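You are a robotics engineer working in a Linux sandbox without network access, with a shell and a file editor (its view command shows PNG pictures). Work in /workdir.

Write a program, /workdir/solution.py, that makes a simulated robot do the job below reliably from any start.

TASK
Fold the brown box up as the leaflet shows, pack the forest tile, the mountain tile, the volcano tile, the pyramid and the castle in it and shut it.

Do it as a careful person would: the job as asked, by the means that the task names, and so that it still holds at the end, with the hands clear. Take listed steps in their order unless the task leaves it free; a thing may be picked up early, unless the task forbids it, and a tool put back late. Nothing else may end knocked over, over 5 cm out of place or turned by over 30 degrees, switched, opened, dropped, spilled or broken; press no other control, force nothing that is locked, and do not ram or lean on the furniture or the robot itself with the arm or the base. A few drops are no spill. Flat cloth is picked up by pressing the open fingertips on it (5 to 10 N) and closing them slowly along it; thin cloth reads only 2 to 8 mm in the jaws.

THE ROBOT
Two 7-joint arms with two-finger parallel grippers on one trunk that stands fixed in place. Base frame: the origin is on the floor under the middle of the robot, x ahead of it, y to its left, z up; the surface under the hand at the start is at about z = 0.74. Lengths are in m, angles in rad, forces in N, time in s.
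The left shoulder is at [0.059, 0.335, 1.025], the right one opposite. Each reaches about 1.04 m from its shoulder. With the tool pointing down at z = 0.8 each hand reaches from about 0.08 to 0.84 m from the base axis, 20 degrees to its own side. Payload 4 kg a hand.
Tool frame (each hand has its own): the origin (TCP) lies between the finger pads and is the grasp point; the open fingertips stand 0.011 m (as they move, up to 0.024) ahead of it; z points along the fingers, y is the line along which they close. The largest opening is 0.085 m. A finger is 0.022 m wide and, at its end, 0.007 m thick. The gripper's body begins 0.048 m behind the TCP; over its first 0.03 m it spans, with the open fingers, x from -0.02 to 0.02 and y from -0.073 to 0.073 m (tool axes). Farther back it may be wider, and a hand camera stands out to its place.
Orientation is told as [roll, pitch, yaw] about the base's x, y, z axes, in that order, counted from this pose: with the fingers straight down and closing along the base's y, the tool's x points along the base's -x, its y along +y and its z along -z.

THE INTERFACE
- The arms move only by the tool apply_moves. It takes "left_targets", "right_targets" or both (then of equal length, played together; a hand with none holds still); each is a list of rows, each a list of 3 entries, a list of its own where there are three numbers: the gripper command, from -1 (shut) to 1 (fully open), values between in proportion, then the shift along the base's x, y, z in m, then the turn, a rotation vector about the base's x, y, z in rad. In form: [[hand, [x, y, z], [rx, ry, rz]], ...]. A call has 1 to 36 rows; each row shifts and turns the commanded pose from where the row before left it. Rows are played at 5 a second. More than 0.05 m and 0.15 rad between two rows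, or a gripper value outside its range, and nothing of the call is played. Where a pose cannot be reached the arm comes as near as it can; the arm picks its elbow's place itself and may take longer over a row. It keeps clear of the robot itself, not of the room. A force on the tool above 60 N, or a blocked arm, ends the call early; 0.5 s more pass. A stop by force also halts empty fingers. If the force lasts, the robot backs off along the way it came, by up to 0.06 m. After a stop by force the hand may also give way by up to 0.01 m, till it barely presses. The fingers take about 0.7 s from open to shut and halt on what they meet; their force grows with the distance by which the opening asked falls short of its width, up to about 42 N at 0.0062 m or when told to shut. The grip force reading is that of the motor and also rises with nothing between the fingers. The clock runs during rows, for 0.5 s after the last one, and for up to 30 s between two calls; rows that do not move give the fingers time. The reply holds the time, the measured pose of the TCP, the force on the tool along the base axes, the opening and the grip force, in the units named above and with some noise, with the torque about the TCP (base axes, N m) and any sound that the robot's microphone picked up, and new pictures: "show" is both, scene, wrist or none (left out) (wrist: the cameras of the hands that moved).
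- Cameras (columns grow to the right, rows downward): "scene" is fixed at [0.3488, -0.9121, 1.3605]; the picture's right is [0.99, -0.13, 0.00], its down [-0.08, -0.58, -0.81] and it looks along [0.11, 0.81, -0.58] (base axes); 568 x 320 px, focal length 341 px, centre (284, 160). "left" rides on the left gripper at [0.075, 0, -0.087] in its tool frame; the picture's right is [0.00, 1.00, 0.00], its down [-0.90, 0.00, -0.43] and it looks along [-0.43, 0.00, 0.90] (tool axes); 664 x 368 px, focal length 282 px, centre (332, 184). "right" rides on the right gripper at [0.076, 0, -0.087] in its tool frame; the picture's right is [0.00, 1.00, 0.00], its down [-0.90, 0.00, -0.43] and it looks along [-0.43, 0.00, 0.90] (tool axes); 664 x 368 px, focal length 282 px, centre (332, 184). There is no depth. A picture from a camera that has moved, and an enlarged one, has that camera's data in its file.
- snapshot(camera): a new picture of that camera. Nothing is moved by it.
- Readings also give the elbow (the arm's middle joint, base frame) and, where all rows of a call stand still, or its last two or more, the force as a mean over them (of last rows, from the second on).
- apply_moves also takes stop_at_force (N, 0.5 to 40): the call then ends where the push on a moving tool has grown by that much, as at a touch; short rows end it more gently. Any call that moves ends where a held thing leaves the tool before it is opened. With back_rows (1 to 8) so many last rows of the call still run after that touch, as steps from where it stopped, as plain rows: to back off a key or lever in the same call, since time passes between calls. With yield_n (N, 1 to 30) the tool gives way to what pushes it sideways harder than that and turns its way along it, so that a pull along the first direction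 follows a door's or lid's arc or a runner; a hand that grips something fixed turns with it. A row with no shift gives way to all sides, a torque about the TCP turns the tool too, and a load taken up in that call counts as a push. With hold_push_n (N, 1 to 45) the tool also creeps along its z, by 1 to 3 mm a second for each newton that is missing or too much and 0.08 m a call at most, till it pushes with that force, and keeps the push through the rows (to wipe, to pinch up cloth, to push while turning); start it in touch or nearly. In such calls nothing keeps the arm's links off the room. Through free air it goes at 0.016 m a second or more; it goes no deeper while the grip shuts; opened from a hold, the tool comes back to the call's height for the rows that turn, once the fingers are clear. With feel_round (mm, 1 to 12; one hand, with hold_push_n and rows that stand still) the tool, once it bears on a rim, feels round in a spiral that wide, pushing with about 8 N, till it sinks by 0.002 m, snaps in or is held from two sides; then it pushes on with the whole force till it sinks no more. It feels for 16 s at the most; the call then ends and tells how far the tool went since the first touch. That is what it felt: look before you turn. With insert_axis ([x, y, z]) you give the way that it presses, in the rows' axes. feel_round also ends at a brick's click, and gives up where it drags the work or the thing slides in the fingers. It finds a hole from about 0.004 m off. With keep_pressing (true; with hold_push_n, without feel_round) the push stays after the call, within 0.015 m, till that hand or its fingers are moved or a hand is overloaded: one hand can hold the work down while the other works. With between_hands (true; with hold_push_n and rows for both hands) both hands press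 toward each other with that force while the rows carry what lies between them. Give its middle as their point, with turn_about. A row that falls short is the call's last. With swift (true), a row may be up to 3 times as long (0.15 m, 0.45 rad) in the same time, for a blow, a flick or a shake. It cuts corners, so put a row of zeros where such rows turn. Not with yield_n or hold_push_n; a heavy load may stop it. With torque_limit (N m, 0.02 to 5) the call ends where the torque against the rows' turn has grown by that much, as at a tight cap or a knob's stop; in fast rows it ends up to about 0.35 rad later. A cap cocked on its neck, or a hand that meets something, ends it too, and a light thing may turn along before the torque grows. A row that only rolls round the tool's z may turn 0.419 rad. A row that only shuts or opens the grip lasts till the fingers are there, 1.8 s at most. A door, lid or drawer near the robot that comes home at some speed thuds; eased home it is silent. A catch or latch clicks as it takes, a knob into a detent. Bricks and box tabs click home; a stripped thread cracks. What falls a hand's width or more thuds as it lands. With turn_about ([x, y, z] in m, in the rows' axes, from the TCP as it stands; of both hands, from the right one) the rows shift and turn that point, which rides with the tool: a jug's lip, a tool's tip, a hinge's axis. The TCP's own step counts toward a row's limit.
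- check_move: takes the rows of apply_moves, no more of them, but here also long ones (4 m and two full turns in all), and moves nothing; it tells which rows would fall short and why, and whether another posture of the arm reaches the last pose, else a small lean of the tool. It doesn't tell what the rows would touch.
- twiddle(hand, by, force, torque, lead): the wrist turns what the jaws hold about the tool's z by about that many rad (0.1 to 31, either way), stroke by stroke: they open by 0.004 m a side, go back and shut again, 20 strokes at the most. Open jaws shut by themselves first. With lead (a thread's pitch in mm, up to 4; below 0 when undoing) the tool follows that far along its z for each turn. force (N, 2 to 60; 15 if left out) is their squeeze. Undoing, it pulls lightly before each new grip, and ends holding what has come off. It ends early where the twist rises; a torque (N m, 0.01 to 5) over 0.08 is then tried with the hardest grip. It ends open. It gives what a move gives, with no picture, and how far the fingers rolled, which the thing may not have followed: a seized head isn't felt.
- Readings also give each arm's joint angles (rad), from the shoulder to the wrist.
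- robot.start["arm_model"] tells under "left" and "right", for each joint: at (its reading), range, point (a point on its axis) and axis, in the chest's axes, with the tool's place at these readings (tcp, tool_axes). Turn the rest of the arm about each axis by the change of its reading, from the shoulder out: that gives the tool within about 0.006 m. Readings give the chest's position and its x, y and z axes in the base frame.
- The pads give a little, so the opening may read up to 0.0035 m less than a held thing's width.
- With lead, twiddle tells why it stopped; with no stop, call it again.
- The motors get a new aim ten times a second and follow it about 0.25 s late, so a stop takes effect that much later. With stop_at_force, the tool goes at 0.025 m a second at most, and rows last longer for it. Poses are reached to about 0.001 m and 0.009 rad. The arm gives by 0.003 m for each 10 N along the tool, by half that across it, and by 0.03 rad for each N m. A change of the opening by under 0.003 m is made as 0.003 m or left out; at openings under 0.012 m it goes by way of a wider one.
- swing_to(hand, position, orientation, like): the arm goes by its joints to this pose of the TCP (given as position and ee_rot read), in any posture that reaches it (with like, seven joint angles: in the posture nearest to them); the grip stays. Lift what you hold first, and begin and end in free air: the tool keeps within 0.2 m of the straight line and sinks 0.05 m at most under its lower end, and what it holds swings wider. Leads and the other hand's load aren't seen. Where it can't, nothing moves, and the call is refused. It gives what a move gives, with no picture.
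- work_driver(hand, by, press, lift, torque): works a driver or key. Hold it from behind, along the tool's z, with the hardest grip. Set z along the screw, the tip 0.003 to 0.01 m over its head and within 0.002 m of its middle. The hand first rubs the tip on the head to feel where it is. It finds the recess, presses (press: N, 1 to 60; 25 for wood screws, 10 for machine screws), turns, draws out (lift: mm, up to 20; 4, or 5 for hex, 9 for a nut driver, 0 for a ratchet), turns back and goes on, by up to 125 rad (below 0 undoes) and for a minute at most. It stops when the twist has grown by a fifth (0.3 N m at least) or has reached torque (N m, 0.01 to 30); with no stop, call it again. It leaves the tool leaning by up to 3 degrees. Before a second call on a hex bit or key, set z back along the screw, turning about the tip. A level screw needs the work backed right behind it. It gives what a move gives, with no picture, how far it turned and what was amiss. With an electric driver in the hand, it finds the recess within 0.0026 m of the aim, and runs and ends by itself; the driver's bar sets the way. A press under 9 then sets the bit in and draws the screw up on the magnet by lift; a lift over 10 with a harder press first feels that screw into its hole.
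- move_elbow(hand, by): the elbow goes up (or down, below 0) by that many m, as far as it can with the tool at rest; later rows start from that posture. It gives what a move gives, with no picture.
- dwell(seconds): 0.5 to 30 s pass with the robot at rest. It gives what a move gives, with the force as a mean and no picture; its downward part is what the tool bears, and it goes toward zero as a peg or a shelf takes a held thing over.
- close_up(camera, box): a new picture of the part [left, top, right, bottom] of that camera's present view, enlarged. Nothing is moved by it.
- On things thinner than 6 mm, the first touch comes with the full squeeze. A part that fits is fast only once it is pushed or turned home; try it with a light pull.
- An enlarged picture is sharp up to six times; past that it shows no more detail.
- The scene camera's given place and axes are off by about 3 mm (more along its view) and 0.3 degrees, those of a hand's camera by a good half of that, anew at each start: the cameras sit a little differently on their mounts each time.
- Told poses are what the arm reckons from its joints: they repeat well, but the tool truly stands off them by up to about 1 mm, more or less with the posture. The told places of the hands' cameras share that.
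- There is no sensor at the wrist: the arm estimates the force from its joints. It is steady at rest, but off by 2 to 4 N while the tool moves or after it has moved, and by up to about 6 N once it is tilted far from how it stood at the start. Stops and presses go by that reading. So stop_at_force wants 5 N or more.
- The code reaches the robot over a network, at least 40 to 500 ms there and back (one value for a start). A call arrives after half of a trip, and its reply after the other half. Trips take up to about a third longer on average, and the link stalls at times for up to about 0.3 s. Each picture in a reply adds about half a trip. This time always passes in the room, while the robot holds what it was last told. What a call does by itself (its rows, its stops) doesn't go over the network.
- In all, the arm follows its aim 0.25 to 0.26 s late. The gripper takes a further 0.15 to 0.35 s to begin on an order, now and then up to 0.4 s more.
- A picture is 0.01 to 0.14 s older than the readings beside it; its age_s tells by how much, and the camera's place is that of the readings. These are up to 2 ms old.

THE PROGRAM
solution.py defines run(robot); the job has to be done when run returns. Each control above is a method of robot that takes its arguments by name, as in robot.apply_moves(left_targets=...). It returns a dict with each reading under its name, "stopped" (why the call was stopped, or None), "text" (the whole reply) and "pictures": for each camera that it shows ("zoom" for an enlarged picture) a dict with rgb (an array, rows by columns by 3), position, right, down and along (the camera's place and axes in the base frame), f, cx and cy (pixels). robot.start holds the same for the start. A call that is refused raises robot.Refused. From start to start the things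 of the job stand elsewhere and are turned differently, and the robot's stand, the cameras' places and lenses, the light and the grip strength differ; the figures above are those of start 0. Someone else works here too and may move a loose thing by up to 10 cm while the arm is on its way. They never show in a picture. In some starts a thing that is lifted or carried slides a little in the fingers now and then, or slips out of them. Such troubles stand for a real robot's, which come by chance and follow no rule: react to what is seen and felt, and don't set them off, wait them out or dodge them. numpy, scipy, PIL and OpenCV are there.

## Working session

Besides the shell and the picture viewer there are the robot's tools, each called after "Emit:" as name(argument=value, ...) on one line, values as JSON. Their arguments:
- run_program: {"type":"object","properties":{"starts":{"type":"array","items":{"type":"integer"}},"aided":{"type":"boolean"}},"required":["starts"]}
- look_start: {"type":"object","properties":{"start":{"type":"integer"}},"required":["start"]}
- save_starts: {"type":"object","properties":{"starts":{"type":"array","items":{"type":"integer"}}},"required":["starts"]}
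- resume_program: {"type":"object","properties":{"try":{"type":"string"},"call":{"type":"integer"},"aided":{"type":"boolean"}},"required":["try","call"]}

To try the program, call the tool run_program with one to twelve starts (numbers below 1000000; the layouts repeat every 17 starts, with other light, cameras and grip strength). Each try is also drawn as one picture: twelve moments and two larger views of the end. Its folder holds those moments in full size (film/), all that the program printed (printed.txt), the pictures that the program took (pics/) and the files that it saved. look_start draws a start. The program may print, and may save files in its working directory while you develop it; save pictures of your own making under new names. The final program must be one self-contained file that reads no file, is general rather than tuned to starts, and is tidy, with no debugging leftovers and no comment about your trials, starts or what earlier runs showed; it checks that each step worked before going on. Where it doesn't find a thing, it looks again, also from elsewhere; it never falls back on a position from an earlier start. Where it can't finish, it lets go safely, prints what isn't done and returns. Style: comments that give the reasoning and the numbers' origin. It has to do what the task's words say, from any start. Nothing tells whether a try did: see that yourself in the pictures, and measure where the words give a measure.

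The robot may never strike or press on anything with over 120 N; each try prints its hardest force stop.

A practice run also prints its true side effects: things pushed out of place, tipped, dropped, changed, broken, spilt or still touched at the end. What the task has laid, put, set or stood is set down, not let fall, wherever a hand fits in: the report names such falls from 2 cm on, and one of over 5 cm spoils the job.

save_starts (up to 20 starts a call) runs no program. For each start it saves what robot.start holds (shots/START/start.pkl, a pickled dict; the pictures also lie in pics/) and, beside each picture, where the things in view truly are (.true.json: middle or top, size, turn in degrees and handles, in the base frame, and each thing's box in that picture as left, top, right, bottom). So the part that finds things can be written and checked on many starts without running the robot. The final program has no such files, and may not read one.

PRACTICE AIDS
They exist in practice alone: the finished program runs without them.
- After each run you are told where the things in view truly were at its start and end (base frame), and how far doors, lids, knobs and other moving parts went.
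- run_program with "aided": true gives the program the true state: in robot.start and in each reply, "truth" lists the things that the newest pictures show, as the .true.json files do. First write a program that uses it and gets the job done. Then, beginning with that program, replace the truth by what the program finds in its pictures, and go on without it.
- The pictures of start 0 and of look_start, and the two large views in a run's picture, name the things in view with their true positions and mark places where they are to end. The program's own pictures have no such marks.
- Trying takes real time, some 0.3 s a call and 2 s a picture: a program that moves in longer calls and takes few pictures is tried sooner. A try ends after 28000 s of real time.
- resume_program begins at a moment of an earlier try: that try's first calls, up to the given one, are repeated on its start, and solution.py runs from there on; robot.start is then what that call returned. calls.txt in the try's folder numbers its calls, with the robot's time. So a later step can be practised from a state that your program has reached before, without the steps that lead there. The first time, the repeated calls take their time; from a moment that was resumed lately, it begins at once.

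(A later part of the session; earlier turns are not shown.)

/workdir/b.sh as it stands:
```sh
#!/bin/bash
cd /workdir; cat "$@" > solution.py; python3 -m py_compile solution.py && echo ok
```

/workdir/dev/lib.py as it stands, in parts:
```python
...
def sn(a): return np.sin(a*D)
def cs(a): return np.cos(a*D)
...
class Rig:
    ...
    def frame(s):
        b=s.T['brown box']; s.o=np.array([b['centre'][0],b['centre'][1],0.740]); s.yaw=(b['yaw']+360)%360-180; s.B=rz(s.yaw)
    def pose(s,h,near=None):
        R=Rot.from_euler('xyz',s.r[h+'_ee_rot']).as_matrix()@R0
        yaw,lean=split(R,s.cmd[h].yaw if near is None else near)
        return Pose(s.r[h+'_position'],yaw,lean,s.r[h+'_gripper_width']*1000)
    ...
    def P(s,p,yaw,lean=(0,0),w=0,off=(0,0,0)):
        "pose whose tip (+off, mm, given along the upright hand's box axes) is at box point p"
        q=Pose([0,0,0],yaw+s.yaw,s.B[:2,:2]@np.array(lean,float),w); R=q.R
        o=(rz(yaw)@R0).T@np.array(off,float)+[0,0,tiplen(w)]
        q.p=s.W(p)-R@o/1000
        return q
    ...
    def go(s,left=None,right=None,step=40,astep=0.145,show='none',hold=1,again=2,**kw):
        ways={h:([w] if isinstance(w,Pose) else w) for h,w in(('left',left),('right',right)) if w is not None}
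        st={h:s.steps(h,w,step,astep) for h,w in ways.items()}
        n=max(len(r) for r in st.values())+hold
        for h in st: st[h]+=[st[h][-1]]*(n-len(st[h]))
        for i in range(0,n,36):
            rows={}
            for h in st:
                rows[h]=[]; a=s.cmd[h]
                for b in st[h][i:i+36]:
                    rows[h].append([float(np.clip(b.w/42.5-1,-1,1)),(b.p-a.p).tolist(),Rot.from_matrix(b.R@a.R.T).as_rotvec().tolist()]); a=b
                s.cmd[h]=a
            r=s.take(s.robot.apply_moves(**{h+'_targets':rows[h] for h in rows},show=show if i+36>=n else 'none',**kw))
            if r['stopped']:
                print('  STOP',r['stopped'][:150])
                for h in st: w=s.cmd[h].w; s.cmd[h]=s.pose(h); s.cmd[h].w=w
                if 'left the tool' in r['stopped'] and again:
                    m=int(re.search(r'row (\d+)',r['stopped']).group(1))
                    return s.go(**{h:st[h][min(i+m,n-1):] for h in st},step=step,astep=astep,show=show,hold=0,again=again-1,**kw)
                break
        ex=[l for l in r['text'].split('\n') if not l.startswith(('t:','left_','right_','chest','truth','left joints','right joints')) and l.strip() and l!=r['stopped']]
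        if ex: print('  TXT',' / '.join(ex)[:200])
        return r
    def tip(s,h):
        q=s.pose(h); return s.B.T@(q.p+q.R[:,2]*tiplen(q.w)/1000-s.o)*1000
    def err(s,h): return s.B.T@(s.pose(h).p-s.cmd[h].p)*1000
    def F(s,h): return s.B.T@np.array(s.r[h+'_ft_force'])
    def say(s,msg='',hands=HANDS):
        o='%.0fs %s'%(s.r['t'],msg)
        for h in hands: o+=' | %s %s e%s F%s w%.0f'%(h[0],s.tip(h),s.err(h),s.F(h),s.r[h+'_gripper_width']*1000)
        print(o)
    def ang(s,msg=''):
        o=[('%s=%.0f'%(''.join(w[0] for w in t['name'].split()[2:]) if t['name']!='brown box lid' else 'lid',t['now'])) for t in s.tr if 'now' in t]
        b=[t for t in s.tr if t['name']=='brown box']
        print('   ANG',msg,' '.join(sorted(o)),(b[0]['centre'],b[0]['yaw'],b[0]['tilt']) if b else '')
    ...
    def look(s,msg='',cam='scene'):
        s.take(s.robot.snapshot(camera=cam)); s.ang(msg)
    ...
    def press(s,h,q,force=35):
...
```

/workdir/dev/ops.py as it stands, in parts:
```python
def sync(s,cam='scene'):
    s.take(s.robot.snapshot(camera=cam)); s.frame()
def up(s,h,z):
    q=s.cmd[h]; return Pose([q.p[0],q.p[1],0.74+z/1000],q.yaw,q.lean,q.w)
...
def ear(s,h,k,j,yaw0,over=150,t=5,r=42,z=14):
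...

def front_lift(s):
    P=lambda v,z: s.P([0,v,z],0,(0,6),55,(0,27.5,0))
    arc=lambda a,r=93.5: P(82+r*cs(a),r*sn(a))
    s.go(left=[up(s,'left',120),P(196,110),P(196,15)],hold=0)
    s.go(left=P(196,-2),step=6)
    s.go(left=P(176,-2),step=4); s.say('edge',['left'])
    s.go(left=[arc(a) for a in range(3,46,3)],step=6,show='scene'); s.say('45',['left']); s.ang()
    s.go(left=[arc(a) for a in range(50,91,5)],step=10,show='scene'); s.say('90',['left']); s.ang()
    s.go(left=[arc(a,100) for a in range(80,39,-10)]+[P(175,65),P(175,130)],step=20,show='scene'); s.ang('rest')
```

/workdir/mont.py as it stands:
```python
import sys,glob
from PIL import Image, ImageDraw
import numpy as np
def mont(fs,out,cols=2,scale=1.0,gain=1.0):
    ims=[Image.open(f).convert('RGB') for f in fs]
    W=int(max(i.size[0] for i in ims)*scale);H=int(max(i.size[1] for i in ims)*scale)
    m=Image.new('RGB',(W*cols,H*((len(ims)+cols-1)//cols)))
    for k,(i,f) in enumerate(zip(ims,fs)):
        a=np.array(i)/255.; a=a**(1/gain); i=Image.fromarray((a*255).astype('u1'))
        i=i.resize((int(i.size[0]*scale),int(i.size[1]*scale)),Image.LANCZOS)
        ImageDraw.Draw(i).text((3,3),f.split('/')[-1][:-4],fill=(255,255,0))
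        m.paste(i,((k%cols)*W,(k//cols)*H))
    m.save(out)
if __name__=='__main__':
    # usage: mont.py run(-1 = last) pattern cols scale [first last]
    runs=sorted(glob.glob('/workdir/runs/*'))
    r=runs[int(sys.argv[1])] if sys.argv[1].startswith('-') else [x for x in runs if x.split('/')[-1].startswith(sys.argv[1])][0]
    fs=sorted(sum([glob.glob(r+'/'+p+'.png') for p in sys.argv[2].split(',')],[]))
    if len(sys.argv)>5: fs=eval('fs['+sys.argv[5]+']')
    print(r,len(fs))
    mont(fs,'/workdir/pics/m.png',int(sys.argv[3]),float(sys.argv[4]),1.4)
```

```bash
cd /workdir
python3 - <<'EOF'
s=open('dev/ops.py').read()
a=s.index('def ear'); b=s.index('def front_lift')
s=s[:a]+'''def ear(s,h,k,j,yaw0,over=150,t=5,r=44):
    "k: side (+1 far), j: +1 front, -1 back"
    def E(a,z=None,gap=0):
        d=np.array([-k*sn(a),j*cs(a)]); n=np.array([-k*cs(a),-j*sn(a)])
        p=np.array([k*96.5,j*78.5])+r*d-(1.5+gap)*n
        m=min(a,125); n2=np.array([-k*cs(m),-j*sn(m)])
        return s.P([p[0],p[1],np.interp(a,[0,40,90],[9,9,13]) if z is None else z],yaw0+k*j*m,-n*np.interp(a,[0,30,70],[15,15,0]),0,(11*n2[0],11*n2[1],0))
    s.go(**{h:[up(s,h,100),E(0,90,14),E(0,None,14)]},hold=0)
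    s.go(**{h:[E(a) for a in range(0,22,7)]},step=10,show='scene',stop_at_force=12); s.ang('21')
    s.go(**{h:[E(a) for a in np.arange(28,over+1,7)]},step=10,show='scene',stop_at_force=12); s.say('over',[h]); s.ang()
    s.robot.dwell(seconds=t)
    s.go(**{h:[E(a) for a in range(int(over),59,-7)]+[E(60,90)]},step=25,show='scene'); s.ang('rest')
'''+s[b:]
open('dev/ops.py','w').write(s)
s=open('dev/lib.py').read()
s=s.replace("'left joints','right joints'","'left joints','right joints','stops so'")
s=s.replace("for t in s.tr if 'now' in t]","for t in s.tr if 'now' in t and abs(t['now'])>0.7]")
open('dev/lib.py','w').write(s)
EOF
cat > dev/e4.py <<'EOF'
def run(robot):
    s=Rig(robot); sync(s)
    s.press('right',s.P([0,-55,3],-180,(0,-25),0,(0,-7,0)))
    ear(s,'left',1,1,0,over=140,t=2); s.frame()
    ear(s,'left',-1,1,180,over=140,t=2); s.frame()
    front_lift(s)
EOF
./b.sh dev/lib.py dev/ops.py dev/e4.py
```

```text
ok
```

Emit:
resume_program(try="018_start0", call=39, aided=true)

```text
start 0: the program ran to its end; ended at 193 s after 22 calls; force stops 0; side effects: tile box is still touched; picture: runs/019_start0/film.png
truly, at the start (base frame, m): brown box middle [0.485, -0.185, 0.741], turned -180.0 degrees; forest tile middle [0.307, 0.087, 0.756], turned -167.0 degrees; brown box inside top [0.485, -0.186, 0.743], turned -180.0 degrees; mountain tile middle [0.39, 0.106, 0.756], turned -167.0 degrees; volcano tile middle [0.473, 0.124, 0.756], turned -167.0 degrees; pyramid middle [0.329, 0.174, 0.756], turned -167.0 degrees; castle middle [0.417, 0.193, 0.756], turned -167.0 degrees; brown box front wall middle [0.485, -0.078, 0.741], turned to -0.0 degrees (shut 90.0, open 0.0); brown box wall top middle [0.485, -0.051, 0.741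], turned to -0.0 degrees (shut 90.0, open 0.0); flannel middle [0.576, 0.35, 0.756], its own corners [[0.692, 0.4, 0.741], [0.628, 0.317, 0.741], [0.498, 0.281, 0.741], [0.502, 0.431, 0.741]], 33% lying open; brown box right front ear middle [0.364, -0.078, 0.741], turned to -0.0 degrees (shut 90.0, open 0.0); brown box inner wall middle [0.485, -0.023, 0.741], turned to -0.0 degrees (shut 90.0, open 0.0); brown box right side middle [0.364, -0.185, 0.741], turned to 0.0 degrees (shut 90.0, open 0.0); tile board middle [0.382, 0.145, 0.743], turned -77.0 degrees; brown box left front ear middle [0.606, -0.077, 0.741], turned to -0.0 degrees (shut 90.0, open 0.0); brown box left side middle [0.606, -0.184, 0.741], turned to 0.0 degrees (shut 90.0, open 0.0)
truly, at the end (base frame, m): brown box middle [0.43, -0.191, 0.741], turned -179.0 degrees; forest tile middle [0.307, 0.087, 0.756], turned -167.0 degrees; brown box inside top [0.43, -0.193, 0.743], turned -179.0 degrees; mountain tile middle [0.39, 0.106, 0.756], turned -167.0 degrees; pyramid middle [0.329, 0.174, 0.756], turned -167.0 degrees; brown box back wall middle [0.431, -0.297, 0.741], turned to 0.3 degrees (shut 90.0, open 0.0); brown box right back ear middle [0.356, -0.272, 0.771], turned to 86.9 degrees (shut 90.0, open 0.0); brown box left back ear middle [0.507, -0.271, 0.772], turned to 84.9 degrees (shut 90.0, open 0.0); brown box right side middle [0.328, -0.192, 0.766], turned to 77.4 degrees (shut 90.0, open 0.0); brown box left side middle [0.533, -0.19, 0.765], turned to 74.7 degrees (shut 90.0, open 0.0); brown box inner wall middle [0.429, -0.03, 0.743], turned to -1.6 degrees (shut 90.0, open 0.0); brown box wall top middle [0.429, -0.057, 0.742], turned to 4.0 degrees (shut 90.0, open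 0.0); brown box lid middle [0.432, -0.398, 0.742], turned to -0.3 degrees (shut 90.0, open 0.0); brown box right front ear middle [0.356, -0.108, 0.772], turned to 79.6 degrees (shut 90.0, open 0.0); brown box front wall middle [0.429, -0.085, 0.742], turned to 0.0 degrees (shut 90.0, open 0.0); brown box left front ear middle [0.505, -0.106, 0.773], turned to 77.5 degrees (shut 90.0, open 0.0)
truly, parts that move: brown box front wall turns from 90 (shut) to 0 (open) degrees: -0 at the start, -0 to 0.1 on the way, 0 at the end; brown box wall top turns from 90 (shut) to 0 (open) degrees: -0 at the start, -0 to 4 on the way, 4 at the end; brown box right front ear turns from 90 (shut) to 0 (open) degrees: -0 at the start, -0.9 to 141 on the way, 79.6 at the end; brown box inner wall turns from 90 (shut) to 0 (open) degrees: -0 at the start, -1.6 to -0 on the way, -1.6 at the end; brown box right side turns from 90 (shut) to 0 (open) degrees: 0 at the start, 0 to 87.2 on the way, 77.4 at the end; brown box left front ear turns from 90 (shut) to 0 (open) degrees: -0 at the start, -1.1 to 137.3 on the way, 77.5 at the end; brown box left side turns from 90 (shut) to 0 (open) degrees: 0 at the start, 0 to 78.5 on the way, 74.7 at the end; brown box left back ear turns from 90 (shut) to 0 (open) degrees: 85 at the start, 84.9 to 85 on the way, 84.9 at the end
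138s press | r [  0.  -48.5   3. ] e[ 3.6  0.9 14.4] F[ 1.5  1.4 31.9] w0
   ANG 21 lbe=85 lfe=24 ls=78 rbe=87 rs=78 ([0.43, -0.19, 0.741], -179.0, 0)
148s over | l [60.  54.3 12.1] e[-0.7 -0.6 -0.9] F[ 0.5  1.2 -0.1] w0
   ANG  lbe=85 lfe=137 ls=75 rbe=87 rfe=-1 rs=78 ([0.43, -0.19, 0.741], -179.0, 0)
   ANG rest lbe=85 lfe=78 ls=75 rbe=87 rfe=-1 rs=78 ([0.43, -0.19, 0.741], -179.0, 0)
   ANG 21 lbe=85 lfe=78 ls=75 rbe=87 rfe=20 rs=78 ([0.43, -0.19, 0.741], -179.0, 0)
168s over | l [-60.5  54.1  11.9] e[ 0.2 -0.7 -1.1] F[ 3.1  1.  -0.1] w0
   ANG  lbe=85 lfe=78 ls=75 rbe=87 rfe=141 rs=78 ([0.43, -0.191, 0.741], -179.0, 0)
   ANG rest lbe=85 lfe=78 ls=75 rbe=87 rfe=80 rs=78 ([0.43, -0.191, 0.741], -179.0, 0)
183s edge | l [  0.8 156.1   2.9] e[0.9 6.9 1.8] F[ 0.6 13.7 10. ] w57
187s 45 | l [ -0.6 119.2  67.3] e[-0.6 -1.6 -1.6] F[-1.2  1.2 -1.5] w55
   ANG  iw=-2 lbe=85 lfe=78 ls=75 rbe=87 rfe=80 rs=77 wt=4 ([0.43, -0.191, 0.741], -179.0, 0)
190s 90 | l [-0.5 53.  95.1] e[-0.5 -1.7 -1.2] F[1.9 3.8 0.9] w55
   ANG  iw=-2 lbe=85 lfe=78 ls=75 rbe=87 rfe=80 rs=77 wt=4 ([0.43, -0.191, 0.741], -179.0, 0)
   ANG rest iw=-2 lbe=85 lfe=78 ls=75 rbe=87 rfe=80 rs=77 wt=4 ([0.43, -0.191, 0.741], -179.0, 0)
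```

```bash
cd /workdir && tail -8 runs/019_start0/calls.txt | tr '\n' ';'
cat > dev/e5.py <<'EOF'
def run(robot):
    s=Rig(robot); sync(s)
    P=lambda v,z: s.P([0,v,z],0,(0,6),55,(0,27.5,0))
    arc=lambda a,r=93.5: P(82+r*cs(a),r*sn(a))
    s.go(left=P(196,-2),step=6); s.say('down',['left'])
    s.go(left=P(176,-2),step=4); s.say('edge',['left'])
    for a in (1,2,4,6,8,11,14,18):
        s.go(left=arc(a),step=3,show='wrist'); s.say(str(a),['left']); s.look()
EOF
./b.sh dev/lib.py dev/ops.py dev/e5.py
```

```text
54 170.9 s dwell;55 175.0 s apply_moves;56 179.8 s apply_moves;57 181.4 s apply_moves;58 183.3 s apply_moves;59 187.4 s apply_moves;60 190.2 s apply_moves;61 193.2 s apply_moves;ok
```

Emit:
resume_program(try="019_start0", call=56, aided=true)

```text
start 0: the program ran to its end; ended at 198 s after 19 calls; force stops 0; side effects: tile box is still touched; tile box inner is still touched; picture: runs/020_start0/film.png
truly, at the start (base frame, m): brown box middle [0.485, -0.185, 0.741], turned -180.0 degrees; forest tile middle [0.307, 0.087, 0.756], turned -167.0 degrees; brown box inside top [0.485, -0.186, 0.743], turned -180.0 degrees; mountain tile middle [0.39, 0.106, 0.756], turned -167.0 degrees; volcano tile middle [0.473, 0.124, 0.756], turned -167.0 degrees; pyramid middle [0.329, 0.174, 0.756], turned -167.0 degrees; castle middle [0.417, 0.193, 0.756], turned -167.0 degrees; brown box front wall middle [0.485, -0.078, 0.741], turned to -0.0 degrees (shut 90.0, open 0.0); brown box wall top middle [0.485, -0.051, 0.741], turned to -0.0 degrees (shut 90.0, open 0.0); flannel middle [0.576, 0.35, 0.756], its own corners [[0.692, 0.4, 0.741], [0.628, 0.317, 0.741], [0.498, 0.281, 0.741], [0.502, 0.431, 0.741]], 33%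 lying open; brown box right front ear middle [0.364, -0.078, 0.741], turned to -0.0 degrees (shut 90.0, open 0.0); brown box inner wall middle [0.485, -0.023, 0.741], turned to -0.0 degrees (shut 90.0, open 0.0); brown box right side middle [0.364, -0.185, 0.741], turned to 0.0 degrees (shut 90.0, open 0.0); tile board middle [0.382, 0.145, 0.743], turned -77.0 degrees; brown box left front ear middle [0.606, -0.077, 0.741], turned to -0.0 degrees (shut 90.0, open 0.0); brown box left side middle [0.606, -0.184, 0.741], turned to 0.0 degrees (shut 90.0, open 0.0)
truly, at the end (base frame, m): brown box middle [0.43, -0.192, 0.741], turned -179.0 degrees; forest tile middle [0.307, 0.087, 0.756], turned -167.0 degrees; brown box inside top [0.43, -0.194, 0.743], turned -179.0 degrees; mountain tile middle [0.39, 0.106, 0.756], turned -167.0 degrees; volcano tile middle [0.473, 0.124, 0.756], turned -167.0 degrees; pyramid middle [0.329, 0.174, 0.756], turned -167.0 degrees; brown box inner wall middle [0.428, -0.033, 0.759], turned to 8.2 degrees (shut 90.0, open 0.0); brown box wall top middle [0.429, -0.058, 0.749], turned to 8.8 degrees (shut 90.0, open 0.0); brown box back wall middle [0.431, -0.298, 0.741], turned to 0.3 degrees (shut 90.0, open 0.0); brown box front wall middle [0.429, -0.086, 0.745], turned to 7.2 degrees (shut 90.0, open 0.0); brown box right back ear middle [0.356, -0.273, 0.771], turned to 86.9 degrees (shut 90.0, open 0.0); brown box left back ear middle [0.507, -0.272, 0.772], turned to 84.9 degrees (shut 90.0, open 0.0); brown box right front ear middle [0.356, -0.109, 0.772], turned to 79.6 degrees (shut 90.0, open 0.0); brown box left front ear middle [0.505, -0.107, 0.773], turned to 77.5 degrees (shut 90.0, open 0.0); brown box right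 side middle [0.328, -0.193, 0.766], turned to 77.4 degrees (shut 90.0, open 0.0); brown box left side middle [0.533, -0.191, 0.765], turned to 74.7 degrees (shut 90.0, open 0.0)
truly, parts that move: brown box front wall turns from 90 (shut) to 0 (open) degrees: -0 at the start, -0 to 7.2 on the way, 7.2 at the end; brown box wall top turns from 90 (shut) to 0 (open) degrees: -0 at the start, -0 to 8.8 on the way, 8.8 at the end; brown box right front ear turns from 90 (shut) to 0 (open) degrees: -0 at the start, -0.8 to 141 on the way, 79.6 at the end; brown box inner wall turns from 90 (shut) to 0 (open) degrees: -0 at the start, -0 to 8.2 on the way, 8.2 at the end; brown box right side turns from 90 (shut) to 0 (open) degrees: 0 at the start, 0 to 78 on the way, 77.4 at the end; brown box left front ear turns from 90 (shut) to 0 (open) degrees: -0 at the start, -1.1 to 137.3 on the way, 77.5 at the end; brown box left side turns from 90 (shut) to 0 (open) degrees: 0 at the start, 0 to 78.5 on the way, 74.7 at the end; brown box left back ear turns from 90 (shut) to 0 (open) degrees: 84.9 at the start, 84.9 to 84.9 on the way, 84.9 at the end
182s down | l [ -0.5 167.9   3.6] e[-0.5 -0.9  2.7] F[-1.7  1.   7.2] w55
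184s edge | l [  0.9 156.3   3. ] e[1.  7.1 1.9] F[ 0.8 11.5  9.8] w57
185s 1 | l [  0.9 156.2   3.1] e[ 1.   7.6 -1.6] F[ 1.7 10.8  4.7] w56
   ANG  lbe=85 lfe=78 rbe=87 rfe=80 rs=78 ([0.43, -0.191, 0.741], -179.0, 0)
187s 2 | l [  1.  156.    3.7] e[ 1.1  7.6 -2.6] F[ 2.4 10.5  1. ] w56
   ANG  lbe=85 lfe=78 rbe=87 rfe=80 rs=77 ([0.43, -0.191, 0.741], -179.0, 0)
188s 4 | l [  0.8 155.5   7.5] e[ 0.8  7.1 -2.1] F[ 1.  11.2  0.2] w56
   ANG  fw=1 iw=1 lbe=85 lfe=78 rbe=87 rfe=80 rs=77 wt=1 ([0.43, -0.191, 0.741], -179.0, 0)
190s 6 | l [  1.  155.1   9.9] e[ 1.   7.1 -2.9] F[2.3 9.5 0. ] w56
   ANG  fw=2 iw=2 lbe=85 lfe=78 rbe=87 rfe=80 rs=77 wt=2 ([0.43, -0.192, 0.741], -179.0, 0)
192s 8 | l [  0.8 154.5  13.3] e[ 0.8  6.9 -2.7] F[ 3.3 10.3 -1.2] w56
   ANG  fw=2 iw=3 lbe=85 lfe=78 rbe=87 rfe=80 rs=77 wt=4 ([0.43, -0.192, 0.741], -179.0, 0)
194s 11 | l [  0.7 153.5  18.1] e[ 0.8  6.7 -2.7] F[ 2.2 10.1  0.8] w56
   ANG  fw=4 iw=5 lbe=85 lfe=78 rbe=87 rfe=80 rs=77 wt=5 ([0.43, -0.192, 0.741], -179.0, 0)
195s 14 | l [  0.8 152.   23.8] e[ 0.9  6.3 -1.8] F[ 2.6 11.3 -0.2] w56
   ANG  fw=5 iw=7 lbe=85 lfe=78 rbe=87 rfe=80 rs=77 wt=7 ([0.43, -0.192, 0.741], -179.0, 0)
197s 18 | l [  0.8 150.2  30.6] e[ 0.9  6.3 -1.3] F[1.8 9.9 1.5] w56
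   ANG  fw=7 iw=8 lbe=85 lfe=78 rbe=87 rfe=80 rs=77 wt=9 ([0.43, -0.192, 0.741], -179.0, 0)
```

```bash
cd /workdir && cat > dev/e5.py <<'EOF'
def run(robot):
    s=Rig(robot); sync(s)
    P=lambda v,z: s.P([0,v,z],0,(0,6),55,(0,27.5,0))
    arc=lambda a,r=93.5: P(82+r*cs(a),r*sn(a))
    for ov,st in ((10,6),(10,6),(10,3),(13,6),(13,3),(7,6),(7,3),(7,1.5),(5,3)):
        s.go(left=[P(196,15)]); s.go(left=P(196,-2),step=6)
        s.go(left=P(185.5-ov,-2),step=4); f=s.F('left')
        s.go(left=[arc(a,103.5-ov) for a in (3,6,9)],step=st,show='scene'); print(ov,st,f,s.F('left'),s.err('left'),[s.a(n) for n in('front wall','wall top','inner wall')],s.T['brown box']['centre'])
        s.go(left=[arc(a,103.5-ov) for a in (6,3,1)]+[P(196,2)],step=6,show='scene'); print('     ',[s.a(n) for n in('front wall','wall top','inner wall')])
        s.frame()
EOF
./b.sh dev/lib.py dev/ops.py dev/e5.py
```

```text
ok
```

Emit:
resume_program(try="019_start0", call=56, aided=true)

```text
start 0: the program ran to its end; ended at 264 s after 46 calls; force stops 0; side effects: tile box is still touched; picture: runs/021_start0/film.png
truly, at the start (base frame, m): brown box middle [0.485, -0.185, 0.741], turned -180.0 degrees; forest tile middle [0.307, 0.087, 0.756], turned -167.0 degrees; brown box inside top [0.485, -0.186, 0.743], turned -180.0 degrees; mountain tile middle [0.39, 0.106, 0.756], turned -167.0 degrees; volcano tile middle [0.473, 0.124, 0.756], turned -167.0 degrees; pyramid middle [0.329, 0.174, 0.756], turned -167.0 degrees; castle middle [0.417, 0.193, 0.756], turned -167.0 degrees; brown box front wall middle [0.485, -0.078, 0.741], turned to -0.0 degrees (shut 90.0, open 0.0); brown box wall top middle [0.485, -0.051, 0.741], turned to -0.0 degrees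 (shut 90.0, open 0.0); flannel middle [0.576, 0.35, 0.756], its own corners [[0.692, 0.4, 0.741], [0.628, 0.317, 0.741], [0.498, 0.281, 0.741], [0.502, 0.431, 0.741]], 33% lying open; brown box right front ear middle [0.364, -0.078, 0.741], turned to -0.0 degrees (shut 90.0, open 0.0); brown box inner wall middle [0.485, -0.023, 0.741], turned to -0.0 degrees (shut 90.0, open 0.0); brown box right side middle [0.364, -0.185, 0.741], turned to 0.0 degrees (shut 90.0, open 0.0); tile board middle [0.382, 0.145, 0.743], turned -77.0 degrees; brown box left front ear middle [0.606, -0.077, 0.741], turned to -0.0 degrees (shut 90.0, open 0.0); brown box left side middle [0.606, -0.184, 0.741], turned to 0.0 degrees (shut 90.0, open 0.0)
truly, at the end (base frame, m): brown box middle [0.43, -0.193, 0.741], turned -179.0 degrees; forest tile middle [0.307, 0.087, 0.756], turned -167.0 degrees; brown box inside top [0.43, -0.195, 0.743], turned -179.0 degrees; mountain tile middle [0.39, 0.106, 0.756], turned -167.0 degrees; volcano tile middle [0.473, 0.124, 0.756], turned -167.0 degrees; pyramid middle [0.329, 0.174, 0.756], turned -167.0 degrees; brown box inner wall middle [0.428, -0.031, 0.742], turned to 0.4 degrees (shut 90.0, open 0.0); brown box wall top middle [0.429, -0.059, 0.742], turned to 0.1 degrees (shut 90.0, open 0.0); brown box back wall middle [0.431, -0.299, 0.741], turned to 0.3 degrees (shut 90.0, open 0.0); brown box front wall middle [0.429, -0.087, 0.742], turned to -0.0 degrees (shut 90.0, open 0.0); brown box right back ear middle [0.356, -0.274, 0.771], turned to 86.8 degrees (shut 90.0, open 0.0); brown box left back ear middle [0.508, -0.273, 0.772], turned to 84.8 degrees (shut 90.0, open 0.0); brown box left front ear middle [0.505, -0.108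, 0.773], turned to 77.4 degrees (shut 90.0, open 0.0); brown box right front ear middle [0.355, -0.11, 0.772], turned to 79.6 degrees (shut 90.0, open 0.0); brown box right side middle [0.328, -0.194, 0.766], turned to 77.4 degrees (shut 90.0, open 0.0); brown box left side middle [0.533, -0.192, 0.765], turned to 74.7 degrees (shut 90.0, open 0.0)
truly, parts that move: brown box front wall turns from 90 (shut) to 0 (open) degrees: -0 at the start, -0 to 4.7 on the way, -0 at the end; brown box wall top turns from 90 (shut) to 0 (open) degrees: -0 at the start, -0 to 5.4 on the way, 0.1 at the end; brown box right front ear turns from 90 (shut) to 0 (open) degrees: -0 at the start, -0 to 79.7 on the way, 79.6 at the end; brown box inner wall turns from 90 (shut) to 0 (open) degrees: -0 at the start, -0 to 5.3 on the way, 0.4 at the end; brown box right side turns from 90 (shut) to 0 (open) degrees: 0 at the start, 0 to 77.5 on the way, 77.4 at the end; brown box left front ear turns from 90 (shut) to 0 (open) degrees: -0 at the start, -0 to 77.5 on the way, 77.4 at the end; brown box left side turns from 90 (shut) to 0 (open) degrees: 0 at the start, 0 to 74.7 on the way, 74.7 at the end; brown box back wall turns from 90 (shut) to 0 (open) degrees: 0.3 at the start, 0.3 to 0.3 on the way, 0.3 at the end
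10 6 [-0.7 12.5  9.6] [ 1.4 12.3  1.6] [ 1.1  7.7 -2. ] [2.8, 4.4, 4.1] [0.43, -0.191, 0.741]
      [0.0, 0.0, 0.0]
10 6 [ 0.6 13.2  9.3] [ 1.6  8.5 -1.7] [ 1.2  7.2 -2.2] [3.0, 4.1, 3.8] [0.43, -0.191, 0.741]
      [0.0, 0.0, 0.1]
10 3 [-0.6 13.7  8.3] [-1.4 12.8  1.3] [ 1.5  7.6 -2.7] [2.4, 4.7, 4.4] [0.43, -0.192, 0.741]
      [0.0, 0.0, 0.2]
13 6 [ 0.4 15.8  9.9] [ 1.5 14.  -0.1] [ 2.3  9.9 -3.4] [1.0, 5.4, 5.3] [0.43, -0.192, 0.741]
      [0.0, 0.0, 0.1]
13 3 [-1.  16.2 11.6] [-0.2 12.2 -0.1] [ 2.3 10.3 -3.4] [0.9, 5.4, 5.3] [0.43, -0.193, 0.741]
      [0.0, 0.0, 0.2]
7 6 [-0.2  8.5  8.1] [ 1.6 10.7  0.9] [ 2.2  5.1 -3.4] [3.5, 3.1, 2.8] [0.43, -0.193, 0.741]
      [0.1, 0.0, 0.2]
7 3 [-0.3  9.9  8.8] [ 4.   8.4 -0.1] [ 2.5  5.1 -3.2] [3.7, 3.1, 2.7] [0.43, -0.193, 0.741]
      [0.1, 0.0, 0.2]
7 1.5 [ 0.7  9.6 10.8] [1.5 7.3 0.6] [ 2.5  5.1 -3.1] [3.9, 3.2, 2.8] [0.43, -0.193, 0.741]
      [-0.0, 0.1, 0.3]
5 3 [0.7 7.  7.5] [ 3.7  4.5 -0.7] [ 3.1  3.7 -2.2] [4.7, 2.9, 2.5] [0.43, -0.193, 0.741]
      [-0.0, 0.1, 0.4]
```

```bash
cd /workdir
cat > dev/e5.py <<'EOF'
def run(robot):
    s=Rig(robot); sync(s)
    P=lambda v,z: s.P([0,v,z],0,(0,6),55,(0,27.5,0))
    arc=lambda a,r: P(82+r*cs(a),r*sn(a))
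    ov=6
    s.go(left=P(196,-2),step=6)
    s.go(left=P(185.5-ov,-2),step=4); a0=0
    for a in (5,12,20,28,36,45,60,75,90):
        s.go(left=[arc(b,103.5-ov) for b in np.linspace(a0,a,4)[1:]],step=5,show='scene'); a0=a
        print(a,s.F('left'),s.err('left'),[s.a(n) for n in('front wall','wall top','inner wall','left side','right side','left front ear','right front ear')])
    s.go(left=[arc(a,100) for a in range(80,39,-10)]+[P(175,65),P(175,130)],step=20,show='scene'); s.ang('rest')
EOF
./b.sh dev/lib.py dev/ops.py dev/e5.py
```

```text
ok
```

Emit:
resume_program(try="019_start0", call=56, aided=true)

```text
start 0: the program ran to its end; ended at 204 s after 13 calls; force stops 0; side effects: tile box is still touched; picture: runs/022_start0/film.png
truly, at the start (base frame, m): brown box middle [0.485, -0.185, 0.741], turned -180.0 degrees; forest tile middle [0.307, 0.087, 0.756], turned -167.0 degrees; brown box inside top [0.485, -0.186, 0.743], turned -180.0 degrees; mountain tile middle [0.39, 0.106, 0.756], turned -167.0 degrees; volcano tile middle [0.473, 0.124, 0.756], turned -167.0 degrees; pyramid middle [0.329, 0.174, 0.756], turned -167.0 degrees; castle middle [0.417, 0.193, 0.756], turned -167.0 degrees; brown box front wall middle [0.485, -0.078, 0.741], turned to -0.0 degrees (shut 90.0, open 0.0); brown box wall top middle [0.485, -0.051, 0.741], turned to -0.0 degrees (shut 90.0, open 0.0); flannel middle [0.576, 0.35, 0.756], its own corners [[0.692, 0.4, 0.741], [0.628, 0.317, 0.741], [0.498, 0.281, 0.741], [0.502, 0.431, 0.741]], 33% lying open; brown box right front ear middle [0.364, -0.078, 0.741], turned to -0.0 degrees (shut 90.0, open 0.0); brown box inner wall middle [0.485, -0.023, 0.741], turned to -0.0 degrees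 (shut 90.0, open 0.0); brown box right side middle [0.364, -0.185, 0.741], turned to 0.0 degrees (shut 90.0, open 0.0); tile board middle [0.382, 0.145, 0.743], turned -77.0 degrees; brown box left front ear middle [0.606, -0.077, 0.741], turned to -0.0 degrees (shut 90.0, open 0.0); brown box left side middle [0.606, -0.184, 0.741], turned to 0.0 degrees (shut 90.0, open 0.0)
truly, at the end (base frame, m): brown box middle [0.43, -0.191, 0.741], turned -179.0 degrees; forest tile middle [0.307, 0.087, 0.756], turned -167.0 degrees; brown box inside top [0.43, -0.193, 0.743], turned -179.0 degrees; mountain tile middle [0.39, 0.106, 0.756], turned -167.0 degrees; volcano tile middle [0.473, 0.124, 0.756], turned -167.0 degrees; pyramid middle [0.329, 0.174, 0.756], turned -167.0 degrees; brown box back wall middle [0.431, -0.297, 0.742], turned to 0.3 degrees (shut 90.0, open 0.0); brown box right back ear middle [0.356, -0.271, 0.771], turned to 86.9 degrees (shut 90.0, open 0.0); brown box left back ear middle [0.507, -0.271, 0.772], turned to 84.8 degrees (shut 90.0, open 0.0); brown box right side middle [0.328, -0.192, 0.766], turned to 77.4 degrees (shut 90.0, open 0.0); brown box left side middle [0.533, -0.19, 0.765], turned to 74.7 degrees (shut 90.0, open 0.0); brown box inner wall middle [0.428, -0.029, 0.742], turned to -0.7 degrees (shut 90.0, open 0.0); brown box lid middle [0.432, -0.398, 0.742], turned to -0.3 degrees (shut 90.0, open 0.0); brown box wall top middle [0.429, -0.057, 0.742], turned to -0.6 degrees (shut 90.0, open 0.0); brown box right front ear middle [0.355, -0.108, 0.772], turned to 79.6 degrees (shut 90.0, open 0.0); brown box left front ear middle [0.505, -0.106, 0.773], turned to 77.5 degrees (shut 90.0, open 0.0)
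truly, parts that move: brown box front wall turns from 90 (shut) to 0 (open) degrees: -0 at the start, -0 to 14 on the way, 0.9 at the end; brown box wall top turns from 90 (shut) to 0 (open) degrees: -0 at the start, -0.6 to 11.7 on the way, -0.6 at the end; brown box right front ear turns from 90 (shut) to 0 (open) degrees: -0 at the start, -0 to 79.7 on the way, 79.6 at the end; brown box inner wall turns from 90 (shut) to 0 (open) degrees: -0 at the start, -0.7 to 10.6 on the way, -0.7 at the end; brown box right side turns from 90 (shut) to 0 (open) degrees: 0 at the start, 0 to 77.5 on the way, 77.4 at the end; brown box left front ear turns from 90 (shut) to 0 (open) degrees: -0 at the start, -0 to 77.5 on the way, 77.5 at the end; brown box left side turns from 90 (shut) to 0 (open) degrees: 0 at the start, 0 to 74.7 on the way, 74.7 at the end; brown box back wall turns from 90 (shut) to 0 (open) degrees: 0.3 at the start, 0.3 to 0.3 on the way, 0.3 at the end
5 [ 2.3  6.9 -0.7] [ 0.6  4.7 -2. ] [2.2, 1.3, 1.1, 74.7, 77.5, 77.5, 79.7]
12 [2.2 8.6 0.6] [ 0.9  4.4 -1.8] [5.8, 4.7, 4.3, 74.7, 77.4, 77.5, 79.7]
20 [-0.1  7.1  0. ] [ 0.7  4.4 -1.9] [10.3, 7.9, 7.1, 74.7, 77.4, 77.5, 79.7]
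28 [2.5 5.5 0.4] [ 0.5  3.5 -1.9] [14.0, 11.7, 10.6, 74.7, 77.4, 77.5, 79.7]
36 [2.9 0.9 0.3] [ 0.1  0.  -0.1] [0.9, -0.6, -0.7, 74.7, 77.4, 77.5, 79.6]
45 [ 2.3  3.5 -0.6] [-0.5 -0.6  0.4] [0.9, -0.6, -0.7, 74.7, 77.4, 77.5, 79.6]
60 [ 3.1 -0.6 -0.5] [-0.1 -0.5 -0. ] [0.9, -0.6, -0.7, 74.7, 77.4, 77.5, 79.6]
75 [ 0.3  1.3 -2. ] [ 0.1 -0.8 -0.1] [0.9, -0.6, -0.7, 74.7, 77.4, 77.5, 79.6]
90 [2.7 1.1 0.6] [ 0.2  0.  -0.3] [0.9, -0.6, '?', 74.7, 77.4, 77.5, 79.6]
   ANG rest lbe=85 lfe=78 ls=75 rbe=87 rfe=80 rs=77 ([0.43, -0.191, 0.741], -179.0, 0)
```

```bash
cd /workdir
python3 - <<'EOF'
s=open('dev/ops.py').read()
s=s[:s.index('def front_lift')]+'''
FW=('front wall','wall top','inner wall','left side','right side','left front ear','right front ear')
def front_curl(s,top=62):
    P=lambda v,z: s.P([0,v,z],0,(0,6),55,(0,27.5,0))
    arc=lambda a,r=39.5: P(135+r*cs(a),r*sn(a))
    s.go(left=[up(s,'left',120),P(196,110),P(196,15)] if s.tip('left')[2]>30 else P(196,15),hold=0)
    s.go(left=P(196,-2),step=6)
    s.go(left=P(174.5,-2),step=4); a0=0
    for a in (20,40,top):
        s.go(left=[arc(b) for b in np.linspace(a0,a,5)[1:]],step=4,show='scene'); a0=a
        print(a,s.F('left'),s.err('left'),[s.a(n) for n in FW[:3]])
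    s.go(left=[arc(top-20,45),arc(20,62),P(200,40)],step=10,show='scene'); print('rest',[s.a(n) for n in FW[:3]])
def front_roll(s):
    B=lambda v,z,l,w=50,o=7: s.P([0,v,z],0,(0,l),w,(0,-w/2-o,0))
    s.go(left=[B(200,45,0),B(196,4,0)],step=20)
    for p in ([(183,4,0),(171,32,4)],[(160,46,6),(148,57,8)],[(135,69,10),(120,78,12)],[(100,85,14),(82,86,15)],[(68,84,15),(55,79,15)],[(43,70,15),(34,58,15)]):
        s.go(left=[B(*q) for q in p],step=8,show='scene'); print(p[-1],s.F('left'),[s.a(n) for n in FW])
    for cc in ((0,10),(20,30),(40,50),(60,70),(80,)):
        way=[]
        for c in cc:
            v=75.5-38*cs(c)-1.5*sn(c); z=51-38*sn(c)+1.5*cs(c); l=np.interp(c,[15,60],[15,0])
            way.append(B(v,z,l,(84-v)/cs(l),0))
        s.go(left=way,step=4,show='scene'); print(c,s.F('left'),'%.0f'%s.pose('left').w,[s.a(n) for n in FW])
    s.go(left=s.P([0,78.8,14],0,(0,0),0),hold=4,show='both'); s.say('pinch',['left']); print([s.a(n) for n in FW])
    s.go(left=s.P([0,78.8,14],0,(0,0),40),hold=4); s.go(left=s.P([0,78.8,100],0,(0,0),40),show='both'); s.ang('end')
'''
open('dev/ops.py','w').write(s)
EOF
cat > dev/e5.py <<'EOF'
def run(robot):
    s=Rig(robot); sync(s)
    front_curl(s); s.frame(); front_roll(s)
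EOF
./b.sh dev/lib.py dev/ops.py dev/e5.py
```

```text
ok
```

Emit:
resume_program(try="019_start0", call=56, aided=true)

```text
start 0: the program ran to its end; ended at 223 s after 24 calls; force stops 0; side effects: tile box is still touched; picture: runs/023_start0/film.png
truly, at the start (base frame, m): brown box middle [0.485, -0.185, 0.741], turned -180.0 degrees; forest tile middle [0.307, 0.087, 0.756], turned -167.0 degrees; brown box inside top [0.485, -0.186, 0.743], turned -180.0 degrees; mountain tile middle [0.39, 0.106, 0.756], turned -167.0 degrees; volcano tile middle [0.473, 0.124, 0.756], turned -167.0 degrees; pyramid middle [0.329, 0.174, 0.756], turned -167.0 degrees; castle middle [0.417, 0.193, 0.756], turned -167.0 degrees; brown box front wall middle [0.485, -0.078, 0.741], turned to -0.0 degrees (shut 90.0, open 0.0); brown box wall top middle [0.485, -0.051, 0.741], turned to -0.0 degrees (shut 90.0, open 0.0); flannel middle [0.576, 0.35, 0.756], its own corners [[0.692, 0.4, 0.741], [0.628, 0.317, 0.741], [0.498, 0.281, 0.741], [0.502, 0.431, 0.741]], 33% lying open; brown box right front ear middle [0.364, -0.078, 0.741], turned to -0.0 degrees (shut 90.0, open 0.0); brown box inner wall middle [0.485, -0.023, 0.741], turned to -0.0 degrees (shut 90.0, open 0.0); brown box right side middle [0.364, -0.185, 0.741], turned to 0.0 degrees (shut 90.0, open 0.0); tile board middle [0.382, 0.145, 0.743], turned -77.0 degrees; brown box left front ear middle [0.606, -0.077, 0.741], turned to -0.0 degrees (shut 90.0, open 0.0); brown box left side middle [0.606, -0.184, 0.741], turned to 0.0 degrees (shut 90.0, open 0.0)
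truly, at the end (base frame, m): brown box middle [0.43, -0.192, 0.741], turned -179.0 degrees; forest tile middle [0.307, 0.087, 0.756], turned -167.0 degrees; brown box inside top [0.43, -0.193, 0.743], turned -179.0 degrees; mountain tile middle [0.39, 0.106, 0.756], turned -167.0 degrees; volcano tile middle [0.473, 0.124, 0.756], turned -167.0 degrees; pyramid middle [0.329, 0.174, 0.756], turned -167.0 degrees; brown box back wall middle [0.432, -0.298, 0.741], turned to 0.0 degrees (shut 90.0, open 0.0); brown box inner wall middle [0.428, -0.085, 0.81], turned to 44.7 degrees (shut 90.0, open 0.0); brown box right back ear middle [0.357, -0.272, 0.77], turned to 86.9 degrees (shut 90.0, open 0.0); brown box left back ear middle [0.505, -0.271, 0.77], turned to 84.8 degrees (shut 90.0, open 0.0); brown box wall top middle [0.428, -0.079, 0.784], turned to 10.5 degrees (shut 90.0, open 0.0); brown box front wall middle [0.428, -0.095, 0.761], turned to 52.8 degrees (shut 90.0, open 0.0); brown box right front ear middle [0.356, -0.109, 0.771], turned to 79.8 degrees (shut 90.0, open 0.0); brown box left front ear middle [0.501, -0.107, 0.771], turned to 79.8 degrees (shut 90.0, open 0.0); brown box left side middle [0.531, -0.19, 0.766], turned to 79.8 degrees (shut 90.0, open 0.0); brown box right side middle [0.329, -0.193, 0.766], turned to 79.8 degrees (shut 90.0, open 0.0)
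truly, parts that move: brown box front wall turns from 90 (shut) to 0 (open) degrees: -0 at the start, -0.2 to 94.5 on the way, 52.8 at the end; brown box wall top turns from 90 (shut) to 0 (open) degrees: -0 at the start, -0 to 25.6 on the way, 10.5 at the end; brown box right front ear turns from 90 (shut) to 0 (open) degrees: -0 at the start, -0 to 112.7 on the way, 79.8 at the end; brown box inner wall turns from 90 (shut) to 0 (open) degrees: -0 at the start, -0 to 81.8 on the way, 44.7 at the end; brown box right side turns from 90 (shut) to 0 (open) degrees: 0 at the start, 0 to 79.8 on the way, 79.8 at the end; brown box left front ear turns from 90 (shut) to 0 (open) degrees: -0 at the start, -0 to 112.6 on the way, 79.8 at the end; brown box left side turns from 90 (shut) to 0 (open) degrees: 0 at the start, 0 to 79.8 on the way, 79.8 at the end; brown box back wall turns from 90 (shut) to 0 (open) degrees: 0.3 at the start, 0 to 0.3 on the way, 0 at the end
20 [ 1.7 14.7  0. ] [ 1.1  9.4 -2.4] [1.3, 5.1, 4.9]
40 [-0.8 17.2  3.5] [ 1.  10.1 -1. ] [0.2, 14.4, 14.4]
62 [-0.1 16.9 12.4] [1.2 8.5 3.6] [-0.2, 12.5, 40.7]
rest [0.4, 1.6, 17.0]
(171, 32, 4) [1.8 5.  1.1] [8.4, 8.3, 29.2, 74.7, 77.4, 77.5, 79.6]
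(148, 57, 8) [-0.9  4.1 -0.7] [22.2, 13.4, 38.3, 74.7, 77.4, 77.5, 79.6]
(120, 78, 12) [1.3 2.3 2.1] [48.3, 11.6, 34.1, 74.7, 77.4, 77.5, 79.6]
(82, 86, 15) [2.5 1.8 2. ] [74.7, 10.0, 30.9, 74.5, 76.6, 84.6, 85.2]
(55, 79, 15) [-0.6  3.6  5.4] [91.8, 11.6, 33.4, 74.9, 76.5, 95.9, 96.6]
(34, 58, 15) [ 0.5 -1.   8.8] [94.3, 25.6, 46.2, 75.3, 76.4, 108.7, 109.9]
10 [-1.3  2.3 19.4] 51 [94.3, 24.2, 53.5, 76.4, 76.4, 109.5, 110.2]
30 [3.3 5.5 9.8] 47 [94.5, 21.0, 48.7, 76.7, 76.7, 112.6, 112.7]
50 [-0.7  8.4 15.1] 43 [89.0, 19.2, 63.2, 76.9, 77.0, 96.8, 96.7]
70 [ 0.5  3.6 16.7] 42 [88.4, 15.0, 72.3, 77.4, 77.5, 95.5, 95.3]
80 [ 1.5  1.7 17.5] 42 [86.8, 13.8, 76.5, 77.7, 77.7, 93.1, 92.9]
218s pinch | l [ 2.1 75.9 25.4] e[ 1.9 -2.8  9.1] F[ 0.4 -0.2 15.8] w42
[82.6, 13.8, 81.8, 78.4, 78.4, 87.7, 87.7]
  STOP stopped in row 3 (left hand): the held thing left the tool; the commanded pose is now the measured one
   ANG end fw=53 iw=45 lbe=85 lfe=80 ls=80 rbe=87 rfe=80 rs=80 wt=10 ([0.43, -0.192, 0.741], -179.0, 0)
```

```bash
cd /workdir && python3 - <<'EOF'
import glob,numpy as np
from PIL import Image
fs=sorted(glob.glob('runs/023_start0/pics/*left.png'))+sorted(glob.glob('runs/023_start0/pics/*right.png'))
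print(fs)
from mont import mont
mont(fs[-6:],'pics/m.png',2,1.0,1.5)
EOF
```

```text
['runs/023_start0/pics/105_left.png', 'runs/023_start0/pics/108_left.png']
```

View /workdir/pics/m.png

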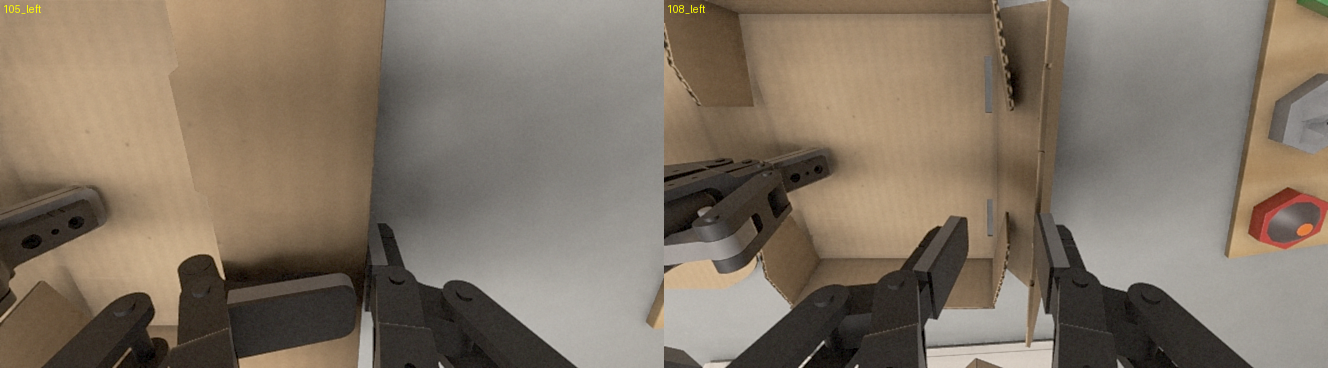

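```bash
cd /workdir
tail -25 runs/023_start0/calls.txt | tr '\n' ';'
cat > dev/e5.py <<'EOF'
def run(robot):
    s=Rig(robot); sync(s)
    pr=lambda m: print(m,[s.a(n) for n in FW])
    B=lambda v,z,l,w=50,o=7: s.P([0,v,z],0,(0,l),w,(0,-w/2-o,0))
    s.cmd['left'].w=50
    pr('start')
    s.go(left=[B(120,78,12),B(160,70,6)],step=15,show='scene'); pr('back')
    s.go(left=[B(120,78,12),B(82,86,15),B(64,82,15)],step=15,show='scene'); pr('up')
    robot.dwell(seconds=5); sync(s); pr('held')
    s.go(left=[B(82,86,15),B(120,78,12),B(160,70,6)],step=15,show='scene'); pr('back')
    robot.dwell(seconds=20); sync(s); pr('later')
EOF
./b.sh dev/lib.py dev/ops.py dev/e5.py
```

```text
56 179.8 s apply_moves;57 180.1 s snapshot;58 181.1 s apply_moves;59 182.6 s apply_moves;60 184.7 s apply_moves;61 186.6 s apply_moves;62 188.4 s apply_moves;63 190.2 s apply_moves;64 192.7 s apply_moves;65 194.9 s apply_moves;66 197.0 s apply_moves;67 199.0 s apply_moves;68 201.2 s apply_moves;69 203.5 s apply_moves;70 205.3 s apply_moves;71 207.1 s apply_moves;72 208.9 s apply_moves;73 211.2 s apply_moves;74 213.1 s apply_moves;75 215.0 s apply_moves;76 216.2 s apply_moves;77 218.0 s apply_moves;78 219.8 s apply_moves;79 220.9 s apply_moves;80 222.4 s apply_moves;ok
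```

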